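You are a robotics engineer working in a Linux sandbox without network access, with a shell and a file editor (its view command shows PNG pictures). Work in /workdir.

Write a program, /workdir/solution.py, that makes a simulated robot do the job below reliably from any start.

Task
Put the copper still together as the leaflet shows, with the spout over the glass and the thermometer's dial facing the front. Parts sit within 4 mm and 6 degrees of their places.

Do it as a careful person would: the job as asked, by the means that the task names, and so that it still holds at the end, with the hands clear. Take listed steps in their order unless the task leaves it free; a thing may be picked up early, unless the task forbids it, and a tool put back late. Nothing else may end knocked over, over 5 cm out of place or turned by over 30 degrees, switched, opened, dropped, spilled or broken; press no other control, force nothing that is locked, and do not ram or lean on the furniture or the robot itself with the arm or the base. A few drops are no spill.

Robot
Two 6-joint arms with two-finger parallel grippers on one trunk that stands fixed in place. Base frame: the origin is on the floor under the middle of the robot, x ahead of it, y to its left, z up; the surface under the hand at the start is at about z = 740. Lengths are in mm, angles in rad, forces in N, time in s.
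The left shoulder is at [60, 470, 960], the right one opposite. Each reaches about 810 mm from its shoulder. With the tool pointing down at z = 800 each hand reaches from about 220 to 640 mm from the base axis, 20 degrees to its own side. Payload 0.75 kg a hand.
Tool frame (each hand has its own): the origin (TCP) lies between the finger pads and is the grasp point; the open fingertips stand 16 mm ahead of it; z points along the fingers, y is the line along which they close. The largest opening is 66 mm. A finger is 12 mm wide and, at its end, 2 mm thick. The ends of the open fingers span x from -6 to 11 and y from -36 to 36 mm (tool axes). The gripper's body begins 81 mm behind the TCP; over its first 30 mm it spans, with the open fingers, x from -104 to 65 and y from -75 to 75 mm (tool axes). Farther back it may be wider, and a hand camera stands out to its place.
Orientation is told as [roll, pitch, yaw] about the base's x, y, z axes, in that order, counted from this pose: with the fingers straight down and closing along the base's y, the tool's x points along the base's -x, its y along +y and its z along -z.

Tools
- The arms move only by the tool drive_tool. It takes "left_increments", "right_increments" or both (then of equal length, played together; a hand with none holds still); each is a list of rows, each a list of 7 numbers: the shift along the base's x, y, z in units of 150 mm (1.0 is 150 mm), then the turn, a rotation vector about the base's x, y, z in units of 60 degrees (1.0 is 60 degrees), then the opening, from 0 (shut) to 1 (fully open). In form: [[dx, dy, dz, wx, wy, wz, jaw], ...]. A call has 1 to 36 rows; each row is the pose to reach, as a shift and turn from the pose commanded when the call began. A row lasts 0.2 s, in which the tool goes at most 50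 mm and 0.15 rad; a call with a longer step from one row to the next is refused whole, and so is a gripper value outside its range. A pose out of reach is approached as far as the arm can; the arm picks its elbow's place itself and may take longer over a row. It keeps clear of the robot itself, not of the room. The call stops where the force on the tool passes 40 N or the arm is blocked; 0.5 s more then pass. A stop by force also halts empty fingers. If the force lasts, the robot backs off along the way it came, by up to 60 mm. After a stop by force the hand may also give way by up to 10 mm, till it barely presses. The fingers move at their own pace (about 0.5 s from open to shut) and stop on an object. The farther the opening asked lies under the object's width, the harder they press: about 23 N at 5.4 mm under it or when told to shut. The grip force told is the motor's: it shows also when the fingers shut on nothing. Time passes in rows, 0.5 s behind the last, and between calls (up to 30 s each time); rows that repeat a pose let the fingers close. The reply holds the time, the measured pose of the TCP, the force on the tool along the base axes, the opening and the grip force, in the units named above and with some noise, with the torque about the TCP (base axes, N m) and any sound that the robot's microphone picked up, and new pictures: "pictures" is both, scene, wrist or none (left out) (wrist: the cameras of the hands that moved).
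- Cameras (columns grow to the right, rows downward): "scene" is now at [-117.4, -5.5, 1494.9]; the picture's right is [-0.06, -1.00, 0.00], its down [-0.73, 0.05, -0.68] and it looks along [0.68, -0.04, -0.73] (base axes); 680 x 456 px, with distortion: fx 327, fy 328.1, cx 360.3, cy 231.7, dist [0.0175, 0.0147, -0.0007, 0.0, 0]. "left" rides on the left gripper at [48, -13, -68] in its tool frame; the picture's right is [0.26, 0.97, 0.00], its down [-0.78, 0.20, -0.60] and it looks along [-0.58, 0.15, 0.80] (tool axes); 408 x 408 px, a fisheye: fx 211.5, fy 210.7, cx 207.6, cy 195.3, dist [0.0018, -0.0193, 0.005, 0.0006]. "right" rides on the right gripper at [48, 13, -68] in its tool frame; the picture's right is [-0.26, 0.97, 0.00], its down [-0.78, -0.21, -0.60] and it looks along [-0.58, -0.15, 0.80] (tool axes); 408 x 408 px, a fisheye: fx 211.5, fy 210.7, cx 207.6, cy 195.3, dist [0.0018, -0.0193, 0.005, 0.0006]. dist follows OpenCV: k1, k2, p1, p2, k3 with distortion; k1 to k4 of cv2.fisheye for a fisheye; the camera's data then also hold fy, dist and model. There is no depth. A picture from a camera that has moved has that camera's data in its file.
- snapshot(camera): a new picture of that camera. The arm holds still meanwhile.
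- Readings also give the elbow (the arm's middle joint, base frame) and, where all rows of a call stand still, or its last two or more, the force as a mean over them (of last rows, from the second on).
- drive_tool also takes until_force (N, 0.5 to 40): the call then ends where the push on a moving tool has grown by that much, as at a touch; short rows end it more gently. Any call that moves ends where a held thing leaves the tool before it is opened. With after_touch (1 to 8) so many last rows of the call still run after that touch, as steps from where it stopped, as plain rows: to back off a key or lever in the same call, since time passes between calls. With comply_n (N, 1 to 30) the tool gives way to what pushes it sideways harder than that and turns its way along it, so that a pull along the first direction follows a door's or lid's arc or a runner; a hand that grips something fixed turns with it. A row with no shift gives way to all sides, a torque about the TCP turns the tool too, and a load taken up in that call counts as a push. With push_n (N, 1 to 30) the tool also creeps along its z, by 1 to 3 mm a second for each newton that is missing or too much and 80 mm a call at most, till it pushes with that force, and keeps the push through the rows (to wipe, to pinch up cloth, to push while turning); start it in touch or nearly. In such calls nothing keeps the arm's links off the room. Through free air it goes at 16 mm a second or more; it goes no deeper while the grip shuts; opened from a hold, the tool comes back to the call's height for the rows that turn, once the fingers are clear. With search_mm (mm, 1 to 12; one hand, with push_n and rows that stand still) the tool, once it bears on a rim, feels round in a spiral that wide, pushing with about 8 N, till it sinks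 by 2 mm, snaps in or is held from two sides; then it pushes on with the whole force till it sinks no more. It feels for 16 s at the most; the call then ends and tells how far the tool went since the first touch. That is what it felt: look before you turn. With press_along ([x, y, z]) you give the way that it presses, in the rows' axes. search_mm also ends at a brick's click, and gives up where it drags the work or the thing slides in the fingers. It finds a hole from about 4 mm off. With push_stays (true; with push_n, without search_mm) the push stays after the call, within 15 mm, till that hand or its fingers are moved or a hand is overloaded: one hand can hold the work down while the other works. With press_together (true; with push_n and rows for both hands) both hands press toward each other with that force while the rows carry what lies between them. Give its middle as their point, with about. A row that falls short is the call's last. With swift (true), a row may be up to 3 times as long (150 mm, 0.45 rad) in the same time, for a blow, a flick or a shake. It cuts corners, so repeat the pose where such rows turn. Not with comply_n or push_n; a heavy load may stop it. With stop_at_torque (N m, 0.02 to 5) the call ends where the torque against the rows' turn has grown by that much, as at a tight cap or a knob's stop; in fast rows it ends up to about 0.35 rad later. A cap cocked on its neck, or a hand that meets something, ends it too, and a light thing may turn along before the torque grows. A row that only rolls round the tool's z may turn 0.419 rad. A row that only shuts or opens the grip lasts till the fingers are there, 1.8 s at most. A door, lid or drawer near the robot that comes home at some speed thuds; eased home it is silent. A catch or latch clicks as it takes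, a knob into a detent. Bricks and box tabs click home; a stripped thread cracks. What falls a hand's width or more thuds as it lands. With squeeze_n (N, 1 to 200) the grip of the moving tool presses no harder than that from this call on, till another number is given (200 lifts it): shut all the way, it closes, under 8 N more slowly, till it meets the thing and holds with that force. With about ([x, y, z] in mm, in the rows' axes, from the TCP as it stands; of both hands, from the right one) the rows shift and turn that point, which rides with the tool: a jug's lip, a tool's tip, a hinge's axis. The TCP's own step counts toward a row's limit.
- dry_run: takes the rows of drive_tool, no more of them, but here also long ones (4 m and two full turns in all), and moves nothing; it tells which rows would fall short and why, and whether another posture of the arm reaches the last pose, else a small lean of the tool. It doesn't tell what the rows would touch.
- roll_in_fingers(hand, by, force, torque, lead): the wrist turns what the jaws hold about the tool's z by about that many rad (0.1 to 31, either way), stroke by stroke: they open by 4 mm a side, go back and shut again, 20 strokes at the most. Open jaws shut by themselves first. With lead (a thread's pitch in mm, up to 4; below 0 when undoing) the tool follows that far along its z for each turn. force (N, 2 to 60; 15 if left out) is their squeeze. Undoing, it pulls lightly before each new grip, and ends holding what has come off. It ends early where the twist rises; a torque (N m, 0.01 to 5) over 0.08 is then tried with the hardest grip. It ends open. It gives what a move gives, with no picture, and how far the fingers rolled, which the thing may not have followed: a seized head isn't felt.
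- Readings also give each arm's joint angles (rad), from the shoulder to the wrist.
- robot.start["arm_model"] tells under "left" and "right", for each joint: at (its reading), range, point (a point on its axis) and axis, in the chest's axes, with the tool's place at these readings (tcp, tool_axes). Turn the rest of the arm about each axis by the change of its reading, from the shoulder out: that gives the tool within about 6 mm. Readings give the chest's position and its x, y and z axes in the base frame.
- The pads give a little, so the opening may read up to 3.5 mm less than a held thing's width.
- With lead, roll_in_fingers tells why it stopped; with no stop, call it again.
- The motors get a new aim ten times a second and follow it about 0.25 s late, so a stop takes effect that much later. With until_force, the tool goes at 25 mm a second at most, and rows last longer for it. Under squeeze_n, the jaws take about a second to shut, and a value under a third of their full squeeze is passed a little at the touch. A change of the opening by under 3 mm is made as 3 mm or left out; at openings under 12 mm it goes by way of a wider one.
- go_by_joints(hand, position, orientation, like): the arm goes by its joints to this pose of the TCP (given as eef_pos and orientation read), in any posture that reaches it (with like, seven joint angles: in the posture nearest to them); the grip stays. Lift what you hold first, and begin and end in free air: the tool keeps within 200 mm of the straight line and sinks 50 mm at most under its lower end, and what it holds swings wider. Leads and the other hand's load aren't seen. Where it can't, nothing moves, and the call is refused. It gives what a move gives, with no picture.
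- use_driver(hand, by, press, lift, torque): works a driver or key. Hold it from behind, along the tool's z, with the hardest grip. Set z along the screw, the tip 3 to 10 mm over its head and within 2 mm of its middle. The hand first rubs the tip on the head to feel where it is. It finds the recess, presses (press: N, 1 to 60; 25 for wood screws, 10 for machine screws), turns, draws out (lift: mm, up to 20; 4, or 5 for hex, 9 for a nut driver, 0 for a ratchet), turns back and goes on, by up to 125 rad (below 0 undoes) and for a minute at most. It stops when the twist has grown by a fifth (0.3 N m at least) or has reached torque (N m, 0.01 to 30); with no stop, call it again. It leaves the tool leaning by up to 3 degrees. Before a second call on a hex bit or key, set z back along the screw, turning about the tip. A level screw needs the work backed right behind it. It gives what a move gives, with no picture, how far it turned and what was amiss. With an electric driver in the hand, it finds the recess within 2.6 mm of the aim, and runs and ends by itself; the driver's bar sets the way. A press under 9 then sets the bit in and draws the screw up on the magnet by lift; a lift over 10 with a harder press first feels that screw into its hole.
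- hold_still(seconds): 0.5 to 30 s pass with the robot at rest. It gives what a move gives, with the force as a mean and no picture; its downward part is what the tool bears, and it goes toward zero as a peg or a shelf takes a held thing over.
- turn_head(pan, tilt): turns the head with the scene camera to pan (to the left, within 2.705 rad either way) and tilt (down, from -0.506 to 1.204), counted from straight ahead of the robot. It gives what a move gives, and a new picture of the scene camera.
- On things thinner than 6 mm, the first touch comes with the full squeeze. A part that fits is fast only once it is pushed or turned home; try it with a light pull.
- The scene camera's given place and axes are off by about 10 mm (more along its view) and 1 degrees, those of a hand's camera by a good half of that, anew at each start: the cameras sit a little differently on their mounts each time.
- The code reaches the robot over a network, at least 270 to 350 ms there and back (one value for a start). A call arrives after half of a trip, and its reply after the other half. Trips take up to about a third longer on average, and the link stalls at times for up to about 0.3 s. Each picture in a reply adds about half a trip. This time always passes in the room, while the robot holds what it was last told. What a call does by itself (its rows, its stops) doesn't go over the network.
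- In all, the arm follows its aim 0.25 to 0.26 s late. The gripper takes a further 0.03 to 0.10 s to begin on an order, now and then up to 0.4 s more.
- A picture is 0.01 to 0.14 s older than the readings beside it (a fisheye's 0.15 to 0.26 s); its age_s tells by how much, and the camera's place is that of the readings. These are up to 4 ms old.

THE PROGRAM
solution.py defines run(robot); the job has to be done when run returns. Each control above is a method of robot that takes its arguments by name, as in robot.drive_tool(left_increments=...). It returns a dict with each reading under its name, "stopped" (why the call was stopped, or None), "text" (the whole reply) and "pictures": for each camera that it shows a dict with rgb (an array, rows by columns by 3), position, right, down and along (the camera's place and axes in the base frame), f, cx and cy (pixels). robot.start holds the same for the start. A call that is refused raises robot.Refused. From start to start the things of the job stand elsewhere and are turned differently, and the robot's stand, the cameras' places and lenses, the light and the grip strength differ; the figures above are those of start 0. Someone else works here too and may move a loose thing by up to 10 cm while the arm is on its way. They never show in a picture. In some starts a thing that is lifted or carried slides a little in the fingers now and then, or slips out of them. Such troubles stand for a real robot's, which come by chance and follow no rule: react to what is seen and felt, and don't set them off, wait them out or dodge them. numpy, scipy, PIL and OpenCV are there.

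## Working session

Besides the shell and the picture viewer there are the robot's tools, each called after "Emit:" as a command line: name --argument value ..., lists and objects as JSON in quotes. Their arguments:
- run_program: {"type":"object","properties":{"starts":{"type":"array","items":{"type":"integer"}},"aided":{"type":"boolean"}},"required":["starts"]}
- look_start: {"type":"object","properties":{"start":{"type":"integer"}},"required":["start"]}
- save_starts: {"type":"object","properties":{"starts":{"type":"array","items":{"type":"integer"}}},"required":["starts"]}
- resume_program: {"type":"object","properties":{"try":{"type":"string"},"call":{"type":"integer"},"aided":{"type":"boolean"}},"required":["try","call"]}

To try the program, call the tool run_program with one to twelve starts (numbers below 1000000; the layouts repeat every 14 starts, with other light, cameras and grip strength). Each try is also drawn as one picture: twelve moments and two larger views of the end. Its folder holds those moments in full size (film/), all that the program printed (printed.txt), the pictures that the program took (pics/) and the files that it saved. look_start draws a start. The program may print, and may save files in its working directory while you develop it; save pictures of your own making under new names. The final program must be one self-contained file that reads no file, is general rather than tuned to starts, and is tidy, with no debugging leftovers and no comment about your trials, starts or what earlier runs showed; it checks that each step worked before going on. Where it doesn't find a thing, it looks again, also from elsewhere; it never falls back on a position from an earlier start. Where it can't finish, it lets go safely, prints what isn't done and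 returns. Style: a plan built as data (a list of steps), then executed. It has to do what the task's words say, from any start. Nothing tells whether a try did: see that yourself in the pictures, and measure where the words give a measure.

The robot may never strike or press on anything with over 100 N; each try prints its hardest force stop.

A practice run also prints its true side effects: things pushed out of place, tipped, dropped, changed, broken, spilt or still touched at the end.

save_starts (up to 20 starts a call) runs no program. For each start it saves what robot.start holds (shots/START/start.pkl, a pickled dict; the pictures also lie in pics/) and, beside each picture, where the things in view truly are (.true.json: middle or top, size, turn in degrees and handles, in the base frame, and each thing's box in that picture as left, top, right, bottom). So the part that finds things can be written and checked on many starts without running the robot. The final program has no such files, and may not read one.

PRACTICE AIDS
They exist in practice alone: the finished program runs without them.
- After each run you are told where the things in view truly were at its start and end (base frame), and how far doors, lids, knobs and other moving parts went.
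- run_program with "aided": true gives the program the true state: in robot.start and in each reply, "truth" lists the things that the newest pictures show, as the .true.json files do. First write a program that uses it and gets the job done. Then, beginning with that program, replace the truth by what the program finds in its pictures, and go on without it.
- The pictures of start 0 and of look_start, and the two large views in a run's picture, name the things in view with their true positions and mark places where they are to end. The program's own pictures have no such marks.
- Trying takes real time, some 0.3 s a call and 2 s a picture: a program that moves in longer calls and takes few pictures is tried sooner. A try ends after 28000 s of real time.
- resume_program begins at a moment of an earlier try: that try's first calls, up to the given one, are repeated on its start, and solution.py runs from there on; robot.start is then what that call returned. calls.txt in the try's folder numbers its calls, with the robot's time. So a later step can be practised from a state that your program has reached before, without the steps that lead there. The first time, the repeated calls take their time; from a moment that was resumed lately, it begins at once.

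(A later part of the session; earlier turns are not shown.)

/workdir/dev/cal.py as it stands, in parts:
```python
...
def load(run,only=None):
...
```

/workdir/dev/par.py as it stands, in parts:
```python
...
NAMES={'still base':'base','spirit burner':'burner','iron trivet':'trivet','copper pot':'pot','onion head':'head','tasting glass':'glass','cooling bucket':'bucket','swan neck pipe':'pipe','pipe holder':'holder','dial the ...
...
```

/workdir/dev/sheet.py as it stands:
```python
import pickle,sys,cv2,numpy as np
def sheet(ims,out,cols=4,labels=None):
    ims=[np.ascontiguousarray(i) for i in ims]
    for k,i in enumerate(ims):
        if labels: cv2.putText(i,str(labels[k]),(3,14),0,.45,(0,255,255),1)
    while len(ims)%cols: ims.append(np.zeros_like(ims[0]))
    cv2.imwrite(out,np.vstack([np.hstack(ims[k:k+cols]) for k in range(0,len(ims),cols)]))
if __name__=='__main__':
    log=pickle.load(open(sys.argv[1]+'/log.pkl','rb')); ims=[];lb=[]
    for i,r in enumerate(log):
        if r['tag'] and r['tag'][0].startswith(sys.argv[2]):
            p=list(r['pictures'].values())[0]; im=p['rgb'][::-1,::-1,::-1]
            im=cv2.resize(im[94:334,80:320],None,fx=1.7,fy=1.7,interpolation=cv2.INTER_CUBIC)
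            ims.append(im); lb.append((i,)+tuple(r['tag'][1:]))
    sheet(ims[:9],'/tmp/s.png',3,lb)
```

```bash
cd /workdir; cat dev/par.py dev/par.json; cat dev/lib.py; cat dev/kin.py
```

```text
from lib import *
import json,os
PAR=dict(
 b_h=17,b_x=-85,b_R=27.5,b_t=4,b_gx=128,b_gR=18.5,b_hr=54,b_hd=4.5,b_px=55,b_fr=20,b_fz=21,b_fz2=26,b_sr=7,b_dz=66,b_dr=45,b_di=41.5,b_fl=73,b_top=79,b_L=165,b_W=72,
 u_r=24,u_h=16,u_nr=7,u_nz=25,u_nt=30,u_wr=2.8,u_top=36,
 t_R=50.5,t_r=47,t_z=44,t_lr=54,t_l=3.2,t_lz=55,t_top=58,
 p_r0=32,p_r1=50,p_z1=12,p_r2=58.5,p_r3=54,p_r4=40,p_nr=26,p_nz=73,p_ni=23.5,p_top=88,p_hz=50,p_hz2=52,p_hy=20,p_hx=76,p_ht=3,p_hc=70,
 h_pr=22,h_pz=12,h_r1=36,h_r2=41,h_r3=32,h_r4=17,h_r5=9,h_sz=60,h_sr=10,h_si=6.5,h_top=78,
 g_r0=15,g_r1=18.5,g_R=18.2,g_t=2.6,g_z=46.7,
 k_r0=38,k_r=38.5,k_h=86,k_R=38,k_t=4,k_sr=10,k_si=6.5,k_sz=76,k_top=104,k_st=3,k_z0=14,k_z1=12,k_x1=70,k_x2=78,k_z2=3,
 s_r=5.5,s_x=70,s_pr=5,s_c0=12,s_c1=15,s_c2=48,s_c3=51,s_cr=9,s_z1=62,s_x2=-55,s_z2=75,s_x3=55,s_z3=42,s_z4=27,s_wx=-40,s_wr=6.2,s_wi=3,s_top=95,
 o_h=24,o_L=117.5,o_W=32,o_px=-97.5,o_pw=14,o_top=60,o_tx=94,
 d_R=17,d_t=6,d_f=15.5,d_sr=2.5,d_len=34,
 f_w0=6,f_w1=19,f_t0=2,f_t1=24,f_z1=-58,f_bz=-44,f_bx=28,f_bz2=-55,f_bt=26,f_y=0,f_w2=19,f_a=6,f_b=6,f_c=19,f_d=19,f_lean=0,
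)
if os.path.exists('/workdir/dev/par.json'): PAR.update(json.load(open('/workdir/dev/par.json')))
class NS:
    def __init__(s,d): s.__dict__.update(d)
def cyl(m,r,z0,z1): return lathe((m,(0,z0),(r,z0)),(m,(r,z1)),(m,(0,z1)))
def socket(r,ri,z0,z1): return lathe(('brass',(0,z0),(r,z0)),('brass',(r,z1)),('brass',(ri,z1)),('pit',(ri,z1-12)),('pit',(0,z1-12)))
def fillet(points,radius):
    P=np.array(points,float); out=[P[0]]
    for a,b,c in zip(P,P[1:],P[2:]):
        u,v=unit(a-b),unit(c-b)
        s=np.linspace(0,1,5)[:,None]
        arc=(1-s)**2*(b+u*radius)+2*s*(1-s)*b+s**2*(b+v*radius)
        out+=list(np.linspace(out[-1],arc[0],5)[1:-1])+list(arc)
    return out+list(np.linspace(out[-1],P[-1],5)[1:])
def build(name,P):
    p=NS(P)
    if name=='base':
        holes=[lathe(('pit',(0,p.b_h-.1),(p.b_hd,p.b_h)),('pit',(0,p.b_h+.1))).at(pose((p.b_x+p.b_hr*np.cos(a),p.b_hr*np.sin(a),0))) for a in np.array([90,210,330])*DEG]
        return Shape(box('walnut',(-p.b_L,p.b_L),(-p.b_W,p.b_W),(0,p.b_h)),hoop('brass',p.b_R,p.b_t,(p.b_x,0,p.b_h+p.b_t/2-.5)),hoop('brass',p.b_gR,p.b_t,(p.b_gx,0,p.b_h+p.b_t/2-.5)),*holes,
          lathe(('iron',(0,p.b_h),(p.b_fr,p.b_h)),('iron',(p.b_fr,p.b_fz)),('iron',(p.b_sr,p.b_fz2)),('iron',(p.b_sr,p.b_dz)),('iron',(p.b_dr,p.b_dz)),('iron',(p.b_dr,p.b_top)),('iron',(p.b_di,p.b_top)),('iron',(p.b_di,p.b_fl)),('iron',(0,p.b_fl))).at(pose((p.b_px,0,0))))
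    if name=='burner':
        return Shape(lathe(('brass',(0,0),(p.u_r,0)),('brass',(p.u_r,p.u_h)),('brass',(p.u_nr,p.u_nz)),('brass',(p.u_nr,p.u_nt)),('brass',(p.u_wr,p.u_nt)),('steel',(p.u_wr,p.u_top)),('steel',(0,p.u_top))))
    if name=='trivet':
        return Shape(lathe(('iron',(p.t_r,p.t_z),(p.t_R,p.t_z)),('iron',(p.t_R,p.t_top)),('iron',(p.t_r,p.t_top)),('iron',(p.t_r,p.t_z)),('iron',(p.t_r+.1,p.t_z))),
          *[cyl('iron',p.t_l,0,p.t_lz).at(pose((p.t_lr*np.cos(a),p.t_lr*np.sin(a),0))) for a in np.array([90,210,330])*DEG])
    if name=='pot':
        hs=[tube('brass',p.p_ht,fillet([(50,-p.p_hy,p.p_hz),(p.p_hx,-p.p_hy,p.p_hz2),(p.p_hx,p.p_hy,p.p_hz2),(50,p.p_hy,p.p_hz)],p.p_hx-p.p_hc+6),(p.p_hz-p.p_hz2,0,p.p_hx-50)).at(pose(rot=rot_z(a))) for a in (0,np.pi)]
        return Shape(lathe(('copper',(0,0),(p.p_r0,0)),('copper',(p.p_r1,p.p_z1),(p.p_r2,32),(p.p_r3,50),(p.p_r4,64),(p.p_nr,p.p_nz)),('copper',(p.p_nr,p.p_top)),('copper',(p.p_ni,p.p_top)),('hollow',(p.p_ni,60)),('hollow',(0,60))),*hs)
    if name=='head':
        return Shape(lathe(('copper',(0,0),(p.h_pr,0)),('copper',(p.h_pr,p.h_pz)),('copper',(p.h_r1,20),(p.h_r2,30),(p.h_r3,42),(p.h_r4,52),(p.h_r5,p.h_sz))),socket(p.h_sr,p.h_si,p.h_sz,p.h_top))
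    if name=='glass':
        return Shape(lathe(('glass',(0,0),(p.g_r0,0)),('glass',(p.g_r1,46)),('glass',(p.g_r1-1.5,46)),('glass',(p.g_r0-1.5,5)),('glass',(0,5))),hoop('cobalt',p.g_R,p.g_t,(0,0,p.g_z)))
    if name=='bucket':
        return Shape(lathe(('copper',(0,0),(p.k_r0,0)),('copper',(p.k_r,p.k_h)),('copper',(p.k_r-2,p.k_h)),('hollow',(p.k_r-2,50)),('hollow',(0,50))),hoop('copper',p.k_R,p.k_t,(0,0,p.k_h)),socket(p.k_sr,p.k_si,p.k_sz,p.k_top),
          tube('copper',p.k_st,fillet([(36,0,p.k_z0),(p.k_x1,0,p.k_z1),(p.k_x2,0,p.k_z2)],5)))
    if name=='pipe':
        ends=[lathe(('brass',(0,a-12),(p.s_pr,a-12)),('brass',(p.s_pr,a)),('brass',(p.s_cr,a)),('brass',(p.s_cr,b)),('brass',(0,b))).at(pose((x,0,0))) for x,a,b in ((p.s_x,p.s_c0,p.s_c1),(-p.s_x,p.s_c2,p.s_c3))]
        return Shape(tube('copper',p.s_r,fillet([(-p.s_x,0,p.s_c3),(-p.s_x,0,p.s_z1),(p.s_x2,0,p.s_z2),(p.s_x3,0,p.s_z3),(p.s_x,0,p.s_z4),(p.s_x,0,p.s_c1)],6)),*ends,socket(p.s_wr,p.s_wi,72,p.s_top).at(pose((p.s_wx,0,0))))
    if name=='holder':
        return Shape(box('pine',(-p.o_L,p.o_L),(-p.o_W,p.o_W),(0,p.o_h)),box('pine',(p.o_px-p.o_pw,p.o_px+p.o_pw),(-p.o_pw,p.o_pw),(p.o_h,p.o_top)))
    if name=='thermometer':
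        return Shape(lathe(('steel',(0,-p.d_t),(p.d_R,-p.d_t)),('steel',(p.d_R,p.d_t)),('steel',(p.d_f,p.d_t)),('dial',(0,p.d_t))).at(pose(rot=rot_x(90*DEG))),cyl('steel',p.d_sr,-p.d_len,-16))
    if name in('finger+','finger-'):
        s=1 if name[-1]=='+' else -1
        A=[(x,s*(y+p.f_y),z) for x,y,z in((-p.f_w0,0,16),(p.f_w0,0,16),(-p.f_a,p.f_t0,16),(p.f_b,p.f_t0,16),(-p.f_w1,p.f_lean,-58),(p.f_w1,p.f_lean,-58),(-p.f_c,p.f_t1,-58),(p.f_d,p.f_t1,-58))]
        B=[(x,s*y,z) for x,z in((15,p.f_bz),(p.f_bx,p.f_bz2),(p.f_bx,-62),(22,-80),(-12,-80),(-12,-50)) for y in(0,p.f_bt)]
        a=block('finger',A);b=block('finger',B);b.creases=b.creases[:0]
        a.creases=a.creases[a.creases[:,0,2]>-38]
        return Shape(a,b)
PRE=dict(base='b',burner='u',trivet='t',pot='p',head='h',glass='g',bucket='k',pipe='s',holder='o',thermometer='d')
PRE['finger+']='f';PRE['finger-']='f'
NAMES={'still base':'base','spirit burner':'burner','iron trivet':'trivet','copper pot':'pot','onion head':'head','tasting glass':'glass','cooling bucket':'bucket','swan neck pipe':'pipe','pipe holder':'holder','dial thermometer':'thermometer'}
CEN=dict(base=(0,0,39.5),burner=(0,0,18),trivet=(0,3.5,29),pot=(0,0,44),head=(0,0,39),glass=(0,0,24),bucket=(20.5,0,52),pipe=(0,0,47.5),holder=(0,0,30),thermometer=(0,0,-8.5))
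def true_pose(t):
    n=NAMES[t['name']]; R=rot_z(t['yaw']*DEG)
    if t['tilt']==90: R=R@rot_x(-90*DEG)
    elif t['tilt']: R=R@rot_y(t['tilt']*DEG)
    T=pose(np.array(t['centre'])-R@CEN[n],R)
    if n not in('thermometer','pipe') and abs(T[2,3]-740)<1.1: T[2,3]=740
    return n,T
def draw(pic,edges,scale=2,crop=None,shift=None):
    im=cv2.resize(pic.rgb[:,:,::-1].astype(np.uint8),None,fx=scale,fy=scale,interpolation=cv2.INTER_CUBIC)
    for e in edges:
        s=e.support(np.zeros(len(e)),1.0) if hasattr(e,'offsets') else np.ones(len(e))
        for u,v in zip(e.pixels,s):
            cv2.circle(im,tuple((((u+.5)*scale-.5)*8).round().astype(int)),6,(0,255,0) if v>.3 else (255,0,255),-1,cv2.LINE_AA,3)
    return im
{"b_h": 16.424, "b_x": -85.151, "b_R": 27.157, "b_t": 4.23, "b_gx": 131.309, "b_gR": 19.661, "b_hr": 53.142, "b_hd": 4.912, "b_px": 55.165, "b_fr": 23.916, "b_fz": 16.772, "b_fz2": 29.702, "b_sr": 7.334, "b_dz": 68.73, "b_dr": 44.88, "b_di": 44.953, "b_fl": 77.469, "b_top": 79, "b_L": 165, "b_W": 72, "u_r": 23.775, "u_h": 16.439, "u_nr": 7.194, "u_nz": 24.778, "u_nt": 28.63, "u_wr": 2.837, "u_top": 36, "t_R": 49.939, "t_r": 46.304, "t_z": 42.448, "t_lr": 53.29, "t_l": 3.435, "t_lz": 55.1, "t_top": 58, "p_r0": 36.759, "p_r1": 52.673, "p_z1": 6.733, "p_r2": 61.001, "p_r3": 57.222, "p_r4": 42.377, "p_nr": 26.115, "p_nz": 70.214, "p_ni": 23.306, "p_top": 88, "p_hz": 44.801, "p_hz2": 58.418, "p_hy": 18.407, "p_hx": 79.017, "p_ht": 2.818, "p_hc": 69.494, "h_pr": 20.828, "h_pz": 18.361, "h_r1": 38.506, "h_r2": 43.96, "h_r3": 35.773, "h_r4": 18.958, "h_r5": 11.192, "h_sz": 60.09, "h_sr": 10.387, "h_si": 8.022, "h_top": 78, "g_r0": 14.968, "g_r1": 19.442, "g_R": 18.759, "g_t": 2.505, "g_z": 47.161, "k_r0": 39.122, "k_r": 39.335, "k_h": 82.335, "k_R": 38.771, "k_t":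 3.487, "k_sr": 10.582, "k_si": 5.899, "k_sz": 82.205, "k_top": 104, "k_st": 3.265, "k_z0": 15.038, "k_z1": 15.491, "k_x1": 70.993, "k_x2": 78.068, "k_z2": 3.061, "s_r": 5.906, "s_x": 70.114, "s_pr": 5, "s_c0": 12, "s_c1": 17.397, "s_c2": 48, "s_c3": 53.938, "s_cr": 8.842, "s_z1": 71.602, "s_x2": -43.074, "s_z2": 76.503, "s_x3": 53.037, "s_z3": 50.431, "s_z4": 37.368, "s_wx": -39.917, "s_wr": 6.579, "s_wi": 2.226, "s_top": 95, "o_h": 23.629, "o_L": 117.5, "o_W": 32, "o_px": -97.921, "o_pw": 15.852, "o_top": 60, "o_tx": 94.0, "d_R": 17, "d_t": 5.794, "d_f": 15.229, "d_sr": 2.5, "d_len": 34, "f_w0": 5.316, "f_w1": 27.501, "f_t0": 2, "f_t1": 29.41, "f_z1": -58, "f_bz": -44, "f_bx": 28, "f_bz2": -55, "f_bt": 26, "f_y": 0.313, "f_w2": 24.988, "f_a": 8.717, "f_b": 4.617, "f_c": 19.0, "f_d": 20.984, "f_lean": 5.136}import os,glob
for _f in sorted(glob.glob('/workdir/dev/[a-z]_*.py')):
    exec(compile(open(_f).read(),_f,'exec'))
import numpy as np
from scipy.spatial.transform import Rotation as Rot
D=np.pi/180
R0=np.diag([-1.,1,-1])
def rx(a): c,s=np.cos(a),np.sin(a); return np.array([[1,0,0],[0,c,-s],[0,s,c]])
def ry(a): c,s=np.cos(a),np.sin(a); return np.array([[c,0,s],[0,1,0],[-s,0,c]])
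def rz(a): c,s=np.cos(a),np.sin(a); return np.array([[c,-s,0],[s,c,0],[0,0,1]])
def rpy(r,p,y): return rz(y)@ry(p)@rx(r)@R0
SH={'left':np.array([60.,470,960]),'right':np.array([60.,-470,960])}
SG={'left':-1,'right':1}
LO=np.array([-3.054,-1.815,0.035,-3.054,-1.8326,-3.054]);HI=np.array([3.054,1.2217,3.1067,3.054,2.199,3.054])
L1=np.hypot(300,60);A1=np.arctan2(60,300);L2=300.;L3=199.7
def q6(q): q=np.array(q); return q[[0,1,3,4,5,6]] if len(q)==7 else q
def fk(h,q,full=False):
    q=q6(q); s=SG[h]
    Ra=rz(s*q[0])@ry(q[1]); e=SH[h]+Ra@[60,0,300]
    Rb=Ra@ry(q[2]); w=e+Rb[:,2]*L2
    R=Rb@rz(s*q[3])@ry(q[4])@rz(s*q[5])
    p=w+R[:,2]*L3
    return (p,R,e,w) if full else (p,R)
def ik(h,p,R,flip=False):
    s=SG[h]; w=np.asarray(p)-R[:,2]*L3-SH[h]; d=np.linalg.norm(w)
    c=(d*d-L1*L1-L2*L2)/(2*L1*L2)
    if abs(c)>1: return None
    g=np.arccos(c); az=np.arctan2(w[1],w[0])
    q1=np.arctan2(np.hypot(w[0],w[1]),w[2])-np.arctan2(L2*np.sin(g),L1+L2*c)-A1; q2=g+A1
    M=(rz(az)@ry(q1+q2)).T@R
    b=np.arccos(np.clip(M[2,2],-1,1)); a=np.arctan2(M[1,2],M[0,2]); cc=np.arctan2(M[2,1],-M[2,0])
    if flip: a,b,cc=a-np.sign(a)*np.pi,-b,cc-np.sign(cc)*np.pi
    return np.array([s*az,q1,q2,s*a,b,s*cc])
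def okq(q,m=0.08): return q is not None and (q>LO+m).all() and (q<HI-m).all() and q[2]>0.45
```

```bash
cd /workdir; cat dev/cal.py; cat dev/xl.py; cat dev/t4.py; cat solution.py; ls runs runs/006_start0
```

```text
from par import *
import pickle,time,sys
from sheet import sheet
from kin import rpy
import scipy.sparse as sp
from scipy.sparse.linalg import spsolve
np.set_printoptions(precision=2,suppress=True,linewidth=200)
def jac(e,T):
    return np.c_[e.pull@T[:3,:3],np.cross(e.points-T[:3,3],e.pull)@T[:3,:3]]
class Shot: pass
def load(run,only=None):
    log=pickle.load(open(f'../runs/{run}/log.pkl','rb')) if '_' in run else [dict(pickle.load(open(f'../shots/{run}/start.pkl','rb')),tag=None)]; T={}; out=[]
    for r in log[::-1]:
        for t in r.get('truth',[]):
            if t['name'] in NAMES: n,P=true_pose(t); T[n]=P
    for i,r in enumerate(log):
        for h,d in r.get('pictures',{}).items():
            if h=='scene': continue
            s=Shot(); s.id=(run,i,h); s.pic=Picture(d); s.pic.rgb=d['rgb'].astype(np.float32); s.h=h; s.tag=r['tag']; s.run=run; s.T=T
            s.tool=pose(r[h+'_eef_pos'],rpy(*r[h+'_orientation'])); s.w=r[h+'_width']; s.q=r[h+'_joint angles']; s.cam=s.pic.told.copy(); s.cmd=r.get('cmd',{}).get(h)
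            out.append(s)
    return out
def nominal(h):
    s=1 if h=='left' else -1
    z=unit([-.5768,.1524*s,.8025]); x=unit([.2555*s,.9668,0]); x=unit(x-z*(x@z))
    return pose((47.4-2.5,-12.7*s,-67.6),np.c_[x,np.cross(z,x),z])
def bodies(s,S,M):
    tool=s.cam@inverse(M[s.run,s.h])
    B={n:(S[n],s.T[n]) for n in s.T}
    B['finger+']=(S['finger+'],tool@pose((0,s.w/2,0))); B['finger-']=(S['finger-'],tool@pose((0,-s.w/2,0)))
    return B
def edges(s,S,M,names,reach):
    B=bodies(s,S,M); E={}
    for n in names:
        if n not in B: continue
        if np.linalg.norm(B[n][1][:3,3]-s.cam[:3,3])>650: continue
        e=Edges(s.pic,s.cam,*B[n],list(B.values()))
        if len(e)>5: e.search(s.pic,reach); e.T=B[n][1]; E[n]=e
    return E
def em(EJ,H0,g0,widths,x=None):
    x=np.zeros(len(H0)) if x is None else x
    for w in widths:
        H=H0.copy();g=g0.copy()
        for e,J in EJ:
            o,t=e.pair(J@x,w); t=t/(.5+w*w)/4
            H+=J.T@(J*t[:,None]); g+=J.T@(t*o)
        x=np.linalg.solve(H,g)
    return x
def fit_mount(shots,S,M,key,reaches=(22,12,6,4)):
    for reach in reaches:
        EJ=[]
        for s in shots:
            for n,e in edges(s,S,M,['finger+','finger-'],reach).items(): EJ.append((e,-jac(e,s.cam)))
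        H0=np.diag(1/np.array([4,4,4,.01,.01,.01])**2); d=untwist(inverse(nominal(key[1]))@M[key])
        M[key]=M[key]@twist(em(EJ,H0,-H0@d,np.geomspace(reach*.5,max(1,reach*.15),8)))
def fit_cam(s,S,M,reaches=(24,12,6,4)):
    for k,reach in enumerate(reaches):
        E=edges(s,S,M,list(s.T),reach); EJ=[(e,-jac(e,s.cam)) for e in E.values()]
        H0=np.diag(1/np.array([10,10,10,.05,.05,.05])**2); d=untwist(inverse(s.pic.told)@s.cam); x=None; w0=reach*.4
        if reach>20 and EJ:
            G=np.zeros((21*21,6)); G[:,3:5]=np.array(list(itertools.product(np.linspace(-.1,.1,21),repeat=2)))
            x=G[np.argmax(sum(e.support(G@J.T,3).sum(-1) for e,J in EJ))]; w0=5
        s.cam=s.cam@twist(em(EJ,H0,-H0@d,np.geomspace(w0,max(1,reach*.1),8),x))
def shape_jac(e,S0,S1):
    a,b,t=e.trace
    if S0.points.shape!=S1.points.shape or S0.creases.shape!=S1.creases.shape: return np.zeros(len(e))
    d=S1.points-S0.points; d=np.r_[d[a]*(1-t)+d[b]*t,S1.creases[:,0]-S0.creases[:,0]][e.keep]
    d[np.abs(d).max(1)>.01]=0
    return np.sum((d@e.T[:3,:3].T)*e.pull,1)/1e-4
def joint(shots,M,P,fixed,widths,reach,only=None,verbose=True,psig=3):
    S={n:build(n,P) for n in PRE}; free=[k for k in P if k not in fixed and (only is None or k[0] in only)]
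    dS={(n,k):build(n,{**P,k:P[k]+1e-4}) for n in PRE for k in free if k[0]==PRE[n]}
    idx={k:i for i,k in enumerate(free)}; n=len(free); sig=[psig]*n; d=[0]*n
    for key in M: idx[key]=n;n+=6;sig+=[3,3,3,.006,.006,.006];d+=list(untwist(inverse(nominal(key[1]))@M[key]))
    for s in shots:
        idx[s.id]=n;n+=6;sig+=[10,10,10,.05,.05,.05];d+=list(untwist(inverse(s.pic.told)@s.cam))
        for o in s.T:
            if (s.run,o) not in idx: idx[s.run,o]=n;n+=6;sig+=[.3,.3,.3 if o in('pipe','thermometer') else .01,1e-4,1e-4,.005];d+=[0]*6
    items=[]
    for s in shots:
        s.E=edges(s,S,M,[n for n in PRE if only is None or PRE[n] in only],reach)
        for o,e in s.E.items():
            ks=[k for k in free if k[0]==PRE[o]]; cols=[idx[k] for k in ks]; J=[shape_jac(e,S[o],dS[o,k])[:,None] for k in ks]
            if PRE[o]=='f': cols+=range(idx[s.run,s.h],idx[s.run,s.h]+6); J.append(-jac(e,s.cam))
            else: cols+=[*range(idx[s.id],idx[s.id]+6),*range(idx[s.run,o],idx[s.run,o]+6)]; J+=[-jac(e,s.cam),jac(e,e.T)]
            wt=1 if PRE[o]!='f' or s.tag is None or s.tag[0]=='jaw' else .05
            items.append((e,np.array(cols),np.hstack(J),wt,o))
    x=np.zeros(n);W=1/np.array(sig)**2
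    for w in widths:
        H=np.diag(W);g=-W*np.array(d)
        for e,c,J,wt,o in items:
            off,t=e.pair(J@x[c],w); t=t*wt/(.5+w*w)/4
            H[np.ix_(c,c)]+=J.T@(J*t[:,None]); g[c]+=J.T@(t*off)
        x=np.linalg.solve(H,g)
    for k in free: P[k]=round(P[k]+x[idx[k]],3)
    for key in M: M[key]=M[key]@twist(x[idx[key]:idx[key]+6])
    for s in shots: s.cam=s.cam@twist(x[idx[s.id]:idx[s.id]+6])
    for run,T in {s.run:s.T for s in shots}.items():
        for o in T: T[o]=T[o]@twist(x[idx[run,o]:idx[run,o]+6])
    if verbose: print({o:round(float(np.mean(np.concatenate([e.support(J@x[c],1.) for e,c,J,wt,oo in items if oo==o]))),2) for o in sorted({i[4] for i in items})})
def show(shots,ids,M,P,out,half=110,scale=2,cols=3):
    S={n:build(n,P) for n in PRE}; ims=[]
    for s in shots:
        if s.id[1] in ids:
            im=draw(s.pic,edges(s,S,M,list(PRE),4).values(),scale)[::-1,::-1]
            ims.append(im[max(0,(214-half))*scale:(214+half)*scale,(200-half)*scale:(200+half)*scale])
    sheet(ims,out,cols)
def save(shots,M,P):
    json.dump(P,open('par.json','w'))
    old=pickle.load(open('cal.pkl','rb')) if os.path.exists('cal.pkl') else ({},{},{})
    old[0].update({s.id:s.cam for s in shots}); old[1].update(M); old[2].update({s.run:s.T for s in shots})
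    pickle.dump(old,open('cal.pkl','wb'))
def restore(shots):
    C,M,T=pickle.load(open('cal.pkl','rb')) if os.path.exists('cal.pkl') else ({},{},{})
    for s in shots: s.cam=C.get(s.id,s.cam); s.T=T.get(s.run,s.T)
    return {(s.run,s.h):M.get((s.run,s.h),nominal(s.h)) for s in shots}
def pp(P):
    for pre in dict.fromkeys(PRE.values()): print(' '.join(f'{k}={v:.1f}' for k,v in P.items() if k[0]==pre))
def zoom(items,M,P,out,cols=4,size=380,over=True):
    """items: (shot, object, local point, half width in mm)"""
    S={n:build(n,P) for n in PRE}; ims=[]
    for s,o,pt,half in items:
        B=bodies(s,S,M); c=carry(B[o][1],pt); eye=s.cam[:3,3]; z=unit(c-eye); x=unit(np.cross(z,UP+[1e-3,0,0])); y=np.cross(z,x)
        a=(np.arange(size)-size/2)*2*half/size; G=c+a[None,:,None]*x+a[:,None,None]*y
        m=s.pic.project(carry(inverse(s.cam),G)).astype(np.float32)
        im=cv2.remap(s.pic.rgb[:,:,::-1],m,None,cv2.INTER_CUBIC); im=(np.clip(im/255,0,1)**.8*255).astype(np.uint8)
        if over:
          e=Edges(s.pic,s.cam,*B[o],list(B.values()),900)
          for p in e.points:
            d=p-eye; d=d/(d@z)*np.linalg.norm(c-eye); u=np.array([d@x,d@y])*size/2/half+size/2
            cv2.circle(im,tuple((u*8).round().astype(int)),7,(0,255,0),-1,cv2.LINE_AA,3)
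        ims.append(im)
    sheet(ims,out,cols,[f'{i[0].id[1]} {i[1]} {i[3]}' for i in items])
import numpy as np, cv2, pickle, time, os, json
from kin import *
CAMP={'left':np.array([48.,-13,-68]),'right':np.array([48.,13,-68])}
CAMA={'left':np.array([-.58,.15,.8]),'right':np.array([-.58,-.15,.8])}
GP=np.array([[x,y,z] for x in(-6,11) for y in(-38,38) for z in(16,-30)]+[[x,y,z] for x in(-104,-50,0,65) for y in(-75,0,75) for z in(-81,-111)]+[[60,0,-55],[0,55,-60],[0,-55,-60]],float)
class X:
    def __init__(s,robot):
        s.r=robot; s.last={}; s.jaw={'left':1.,'right':1.}; s.log=[]
        s.truth={}
        s.take(robot.start)
        s.cmd={h:s.pose(h) for h in s.jaw}
    def take(s,r,tag=None):
        s.last.update({k:v for k,v in r.items() if k not in('pictures','truth')})
        for t in r.get('truth',[]) or []: s.truth[t['name']]=t
        if r.get('stopped'): print('STOP',r['stopped'])
        s.log.append({**s.last,**r,'tag':tag,'cmd':dict(getattr(s,'cmd',{}))})
        return r
    def pose(s,h): return np.array(s.last[h+'_eef_pos'],float), rpy(*s.last[h+'_orientation'])
    def q(s,h): return q6(s.last[h+'_joint angles'])
    def path(s,h,poses,jaw=None,step=35,ang=0.13,hold=0,**kw):
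        if jaw is not None: s.jaw[h]=jaw
        pts=[];p0,Rc=s.cmd[h]
        for p,R in poses:
            p=np.array(p,float);d=p-p0; w=Rot.from_matrix(R@Rc.T).as_rotvec()
            n=max(1,int(np.ceil(np.linalg.norm(d)/step)),int(np.ceil(np.linalg.norm(w)/ang)))
            pts+=[(p0+d*k/n,Rot.from_rotvec(w*k/n).as_matrix()@Rc) for k in range(1,n+1)]
            p0,Rc=p,R
        pts+=[pts[-1]]*hold
        while pts:
            p0,Rc=s.cmd[h]; n=0
            while n<min(36,len(pts)) and Rot.from_matrix(pts[n][1]@Rc.T).magnitude()<2.9: n+=1
            rows=[[*((p-p0)/150),*(Rot.from_matrix(R@Rc.T).as_rotvec()/(60*D)),s.jaw[h]] for p,R in pts[:n]]
            s.cmd[h]=pts[n-1]; pts=pts[n:]
            r=s.take(s.r.drive_tool(**{h+'_increments':[[float(v) for v in w] for w in rows]},**kw))
            if r['stopped'] or 'out of reach' in r['text']:
                print('resync',[l for l in r['text'].split('\n') if 'reach' in l]); s.cmd[h]=s.pose(h); break
        return r
    def go(s,h,p,R=None,**kw): return s.path(h,[(p,s.cmd[h][1] if R is None else R)],**kw)
    def goj(s,h,p,R,**kw):
        qa=ik(h,*s.cmd[h]); qb=ik(h,p,R); n=int(np.abs(qb-qa).max()/0.1)+1
        return s.path(h,[fk(h,qa+(qb-qa)*k/n) for k in range(1,n+1)],**kw)
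    def snap(s,c,tag=None):
        r=s.take(s.r.snapshot(camera=c),tag)
        return r['pictures'][c]
    def save(s): pickle.dump(s.log,open('log.pkl','wb'))
    def clear(s,p,R,m=22):
        P=p+GP@R.T
        if P[:,2].min()<740+m or P[:,0].max()>800: return False
        for t in s.truth.values():
            L=(P-t['centre'])@rz(t['yaw']*D); sz=np.array(t['size'])/2 if t['tilt']==0 else np.full(3,28)
            if (np.abs(L)<sz+m).all(1).any(): return False
        return True
    def views(s,h,T,dists=(130,150,180,220)):
        out=[]
        for el in (90,65,45,25):
          for az in ([0] if el==90 else range(-180,180,60)):
            a=np.array([np.cos(el*D)*np.cos(az*D),np.cos(el*D)*np.sin(az*D),-np.sin(el*D)])
            best=None
            for d in dists:
                Rb=Rot.align_vectors([a],[CAMA[h]])[0].as_matrix()
                for ro in range(0,360,15):
                    R=Rot.from_rotvec(a*ro*D).as_matrix()@Rb; p=np.array(T)-a*d-R@CAMP[h]
                    q=ik(h,p,R)
                    if okq(q,0.2) and q[4]>0.35 and abs(q[3])<1.4 and s.clear(p,R):
                        c=abs(q[5])*.3+abs(q[3])+R[2,2]
                        if best is None or c<best[0]: best=(c,p,R,q,el,az,d)
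                if best: break
            if best: out.append(best[1:])
        return out
    def safe(s,h,p,R):
        qa=ik(h,*s.cmd[h]); qb=ik(h,p,R)
        if all(s.clear(*fk(h,qa+(qb-qa)*k/20),m=15) for k in range(1,20)): return s.goj(h,p,R,hold=2)
        def up(p,R):
            for back in range(0,200,15):
                d=SH[h]-p;d[2]=0;pp=p+d/np.linalg.norm(d)*back; pp[2]=max(p[2],960)
                if okq(ik(h,pp,R)): return pp
        s.go(h,up(*s.cmd[h])); s.goj(h,up(p,R),R); return s.go(h,p,R,hold=2)
    def tour(s,h,name,T=None,maxn=9,**kw):
        if T is None: T=s.truth[name]['centre']
        V=s.views(h,T,**kw)
        if len(V)>maxn: V=[V[i] for i in np.linspace(0,len(V)-1,maxn).round().astype(int)]
        while V:
            q=s.q(h); V.sort(key=lambda v:np.abs(v[2]-q).max()); v=V.pop(0)
            s.safe(h,v[0],v[1]); s.snap(h,(name,)+v[3:])
from cal import *
import kin
from scipy.optimize import least_squares
rows=pickle.load(open('arm5.pkl','rb'))
def chain(h,q):
    s=kin.SG[h]; Ra=rot_z(s*q[0])@rot_y(q[1]); e=kin.SH[h]+Ra@[60,0,300]; Rb=Ra@rot_y(q[2]); w=e+Rb[:,2]*300
    Rc=Rb@rot_z(s*q[3]); R=Rc@rot_y(q[4])@rot_z(s*q[5]); p=w+R[:,2]*199.7
    axes=[s*UP,Ra[:,1],Ra[:,1],s*Rb[:,2],Rc[:,1],s*R[:,2]]; org=[kin.SH[h],kin.SH[h],e,w,w,w]
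    masses=[(1,.8,(kin.SH[h]+e)/2),(2,.9,(e+w)/2),(5,.7,w+R[:,2]*90)]
    tau=np.array([sum(m*np.cross(c-org[j],[0,0,-9.81e-3])@axes[j] for k,m,c in masses if k>=j) for j in range(6)])
    return pose(p,R),tau
for h in rows:
  R=rows[h]
  for name,use in dict(off='o',offtool='ot',base='otb',grav='otbg',gravplay='otbgp',sin='otbgs',og='og',otg='otg',otgs='otgs').items():
    def res(x,raw=False):
        out=[]
        for i,q,qt,qc,sd,tool,told,H,cam in R:
            T,tau=chain(h,q); dq=x[:6].copy()
            if 'g' in use: dq+=x[18:24]*tau
            if 'p' in use: dq+=x[24:30]*np.tanh(tau/.02)
            if 's' in use: dq+=x[24:30]*np.sin(q)+x[30:36]*np.cos(q)
            T=chain(h,q+dq)[0]
            if 't' in use: T=T@twist(x[6:12])
            if 'b' in use: T=pose(kin.SH[h])@twist(x[12:18])@pose(-kin.SH[h])@T
            d=np.r_[tool[:3,3]-T[:3,3],rot_log(tool[:3,:3]@T[:3,:3].T)]
            out.append(d*[1,1,1,57.3,57.3,57.3] if raw else d*[1,1,1,200,200,200])
        return np.array(out) if raw else np.r_[np.ravel(out),x/np.r_[[.05]*6,[5]*3,[.05]*3,[5]*3,[.02]*3,[.02]*6,[.02]*12]]
    x=least_squares(res,np.zeros(36),x_scale='jac',loss='soft_l1',max_nfev=12).x
    print(h,name,res(x,True).std(0))
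    if name in('offtool','grav','otg','otgs'): print('   off',x[:6]/DEG,'tool',x[6:9],x[9:12]/DEG,'\n   base',x[12:15],x[15:18]/DEG,'grav',x[18:24]/DEG,x[24:]/DEG)
import sys; sys.path.insert(0,'/workdir/dev')
from xl import *
def run(robot):
    x=X(robot); rng=np.random.default_rng(0)
    x.go('left',[330,520,1080],rpy(0,0,0))
    x.go('right',[330,-520,1080],rpy(0,0,0))
    x.snap('scene',('clear',))
    for p,R in (([450,-100,960],rpy(0,-30*D,45*D)),([400,-450,900],rpy(0,0,0))):
        x.goj('right',np.array(p,float),R,hold=2)
        q0=ik('right',*x.cmd['right'])
        for a in np.r_[np.arange(1,9),np.arange(7,-9,-1),np.arange(-7,1)]:
            x.go('right',*fk('right',q0+a*.003)); x.log[-1]['tag']=('ramp',a)
        for k in range(12):
            x.go('right',*fk('right',q0+rng.normal(0,.02,6)),hold=k%3); x.log[-1]['tag']=('rand',k)
        x.take(robot.hold_still(seconds=2),('hold',)); x.take(robot.hold_still(seconds=5),('hold',))
    x.goj('right',np.array([400.,-80,1030]),rpy(0,-60*D,90*D),jaw=0,hold=2)
    x.goj('left',np.array([400.,60,1030]),rpy(0,-60*D,-90*D),hold=2)
    x.snap('left',('grip',0)); x.snap('right',('grip',0))
    x.goj('right',np.array([400.,-80,1030]),rpy(0,-60*D,90*D)@rz(-80*D),hold=2)
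    x.snap('left',('grip',1)); x.snap('scene',('grip',1))
    x.go('right',[400.,-80,1030],jaw=.3,hold=3)
    x.snap('left',('grip',2))
    x.save()
runs:
002_start1
003_start1
004_start5
005_start2
005_start3
005_start4
006_start0
006_start7

runs/006_start0:
calls.txt
film
film.png
log.pkl
pics
printed.txt
solution.py
```

View /workdir/start0/pics/000_scene.png

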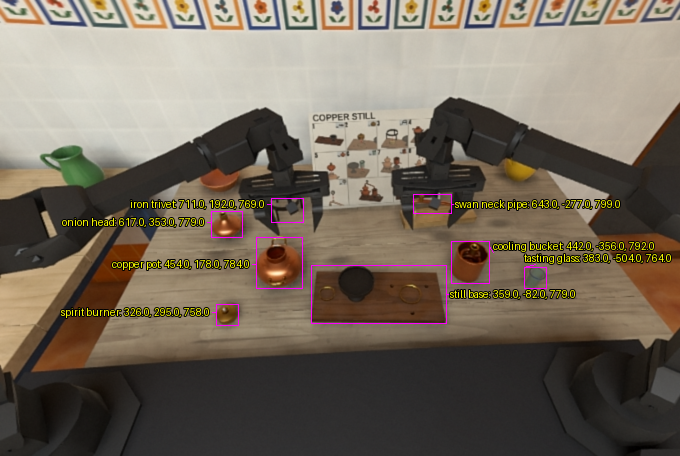

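```bash
cd /workdir/dev; cat > t6.py <<'E'
from par import *
import glob,pickle
for s in range(14):
    T={}
    for f in glob.glob(f'../shots/{s}/pics/*.true.json'):
        d=json.load(open(f))
        for t in (d['things'] if isinstance(d,dict) else d):
            T[t['name']]=t
    print(s,' | '.join(f"{NAMES.get(n,n)[:5]} {t['centre'][0]:.0f},{t['centre'][1]:.0f} y{t['yaw']:.0f}"+(f" t{t['tilt']}" if t['tilt'] else '') for n,t in sorted(T.items(),key=lambda k:NAMES.get(k[0],'z'))))
E
OPENBLAS_NUM_THREADS=1 python t6.py; head -c 1500 ../shots/1/pics/000_scene.true.json; cat ../runs/005_start4/printed.txt | tail -30
```

```text
0 base 359,-82 y87 | bucke 442,-356 y-63 | burne 326,295 y93 | glass 383,-504 y141 | head 617,353 y-132 | pipe 643,-277 y-85 | pot 454,178 y4 | therm 799,-394 y160 t62 | trive 711,192 y-51
1 base 458,39 y-27 | bucke 747,-346 y-67 | burne 593,364 y80 | glass 419,-256 y-95 | head 564,474 y-2 | pipe 614,-245 y-92 | pot 462,324 y-177 | therm 609,-367 y-92 | trive 751,336 y-134
2 base 452,-56 y0 | bucke 445,-262 y70 | burne 623,147 y140 | glass 404,-383 y-124 | head 725,322 y-59 | holde 640,-284 y-80 | pipe 635,-257 y-80 | pot 322,326 y-116 | therm 706,-367 y-138 | trive 526,309 y143
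3 base 481,89 y161 | bucke 457,-133 y96 | burne 552,271 y-162 | glass 500,-302 y-58 | head 756,501 y84 | holde 612,-230 y-93 | pipe 613,-203 y-93 | pot 315,359 y-61 | therm 597,-479 y87 t62 | trive 581,391 y95
4 base 446,-23 y174 | bucke 516,-263 y109 | burne 780,299 y-91 | glass 539,-379 y-66 | head 517,395 y-128 | holde 656,-320 y-92 | pipe 657,-292 y-92 | pot 482,225 y-13 | therm 610,-480 y-95 t90 | trive 656,232 y-97
5 base 338,20 y90 | bucke 348,-241 y67 | burne 432,481 y-16 | glass 457,-381 y151 | head 630,454 y133 | holde 638,-245 y-72 | pipe 629,-219 y-72 | pot 457,272 y-2 | therm 667,-335 y-72 | trive 646,229 y-7
6 base 436,13 y10 | bucke 408,-232 y101 | burne 558,316 y149 | glass 416,-419 y-170 | head 626,455 y145 | holde 624,-283 y-86 | pipe 622,-256 y-86 | pot 414,221 y88 | therm 792,-389 y178 t62 | trive 679,274 y157
7 base 423,-60 y-160 | bucke 493,-321 y8 | burne 532,132 y132 | glass 471,-509 y-43 | head 737,382 y-173 | pipe 670,-310 y-108 | pot 407,306 y17 | therm 633,-477 y-32 t90 | trive 651,236 y-66
8 base 377,28 y-2 | bucke 484,-152 y-5 | burne 432,461 y-178 | glass 544,-252 y-9 | head 649,513 y-146 | holde 650,-213 y-91 | pipe 650,-186 y-91 | pot 440,310 y-10 | therm 642,-344 y-40 | trive 679,289 y89
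9 base 451,-3 y-151 | bucke 323,-254 y135 | burne 714,337 y-85 | glass 517,-371 y-89 | head 404,523 y-28 | pipe 626,-294 y-107 | pot 388,275 y6 | therm 642,-468 y-52 t90 | trive 607,231 y2
10 base 470,-5 y0 | bucke 399,-285 y-12 | burne 348,368 y48 | glass 515,-407 y-67 | head 618,483 y138 | holde 596,-283 y-86 | pipe 594,-256 y-86 | pot 410,226 y147 | therm 650,-432 y-5 t90 | trive 646,315 y52
11 base 351,-121 y-76 | bucke 628,-50 y-10 | burne 514,487 y-113 | glass 376,-435 y-107 | head 510,298 y-175 | holde 602,-258 y-108 | pipe 611,-232 y-108 | pot 356,269 y166 | therm 524,-476 y-107 t62 | trive 626,106 y35
12 base 395,-114 y-59 | bucke 736,-341 y-62 | burne 449,331 y42 | glass 443,-387 y-40 | head 613,396 y125 | holde 593,-246 y-91 | pipe 593,-219 y-91 | pot 383,198 y-14 | therm 660,-305 y-45 t90 | trive 589,178 y26
13 base 346,-73 y-98 | bucke 311,-387 y17 | burne 652,-91 y1 | glass 457,-424 y-114 | head 513,339 y95 | holde 647,-280 y-104 | pipe 654,-253 y-104 | pot 329,238 y-24 | therm 626,-415 y-131 | trive 618,169 y-124
{"time_s": 0.0, "things": [{"name": "still base", "centre": [458.0, 39.0, 779.0], "size": [330.0, 144.0, 79.0], "yaw": -27.0, "tilt": 0, "foot_top_z": [740.0, 819.0], "box": [292, 228, 393, 337]}, {"name": "spirit burner", "centre": [593.0, 364.0, 758.0], "size": [48.0, 48.0, 36.0], "yaw": 80.0, "tilt": 0, "foot_top_z": [740.0, 776.0], "box": [232, 237, 249, 251]}, {"name": "iron trivet", "centre": [751.0, 336.0, 769.0], "size": [101.0, 108.0, 58.0], "yaw": -134.0, "tilt": 0, "foot_top_z": [740.0, 798.0], "box": [247, 190, 267, 222]}, {"name": "copper pot", "centre": [462.0, 324.0, 784.0], "size": [158.0, 118.0, 88.0], "yaw": -177.0, "tilt": 0, "foot_top_z": [740.0, 828.0], "box": [218, 244, 266, 295]}, {"name": "onion head", "centre": [564.0, 474.0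, 779.0], "size": [82.0, 82.0, 78.0], "yaw": -2.0, "tilt": 0, "foot_top_z": [740.0, 818.0], "box": [182, 234, 215, 261]}, {"name": "tasting glass", "centre": [419.0, -256.0, 764.0], "size": [39.0, 39.0, 48.0], "yaw": -95.0, "tilt": 0, "foot_top_z": [740.0, 788.0], "box": [450, 266, 468, 288]}, {"name": "cooling bucket", "centre": [747.0, -346.0, 792.0], "size": [121.0, 80.0, 104.0], "yaw": -67.0, "tilt": 0, "foot_top_z": [740.0, 844.0], "box": [443, 177, 475, 212]}, {"name": "swan neck pipe", "centre": [614.0, -245.0, 799.0], "size": [158.0, 18.0, 95.0], "yaw": -92.0, "tilt": 0, "foot_top_z": [752.0, 847.0], "box": [414, 204, 466, 228]}, {"name": "dial thermometer", "centre": [609.0, -367.0, 778.0], "size": [34.0, 12.0, 51.0], "yaw-60 [384.9, -64.8, 826.1] [-7.2, -9.4, 1.6]
-30 [389.9, -38.8, 833.1] [-6.5, -13.6, 8.9]
0 [391.7, -9.7, 834.5] [-6.4, -13.4, 8.2]
30 [393.8, 22.0, 834.7] [-6.9, -16.0, 8.5]
resync ['right hand out of reach, approached as far as the arm can: row 2 (row 2: joint 2 at its end (1 is at the shoulder); short by 6.0 mm and 0.0 rad)']
60 [392.8, 33.4, 834.9] [-2.3, -10.8, 7.4]
resync ['right hand out of reach, approached as far as the arm can: row 3 (row 3: the arm is stretched; short by 32.0 mm and 0.0 rad)']
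```

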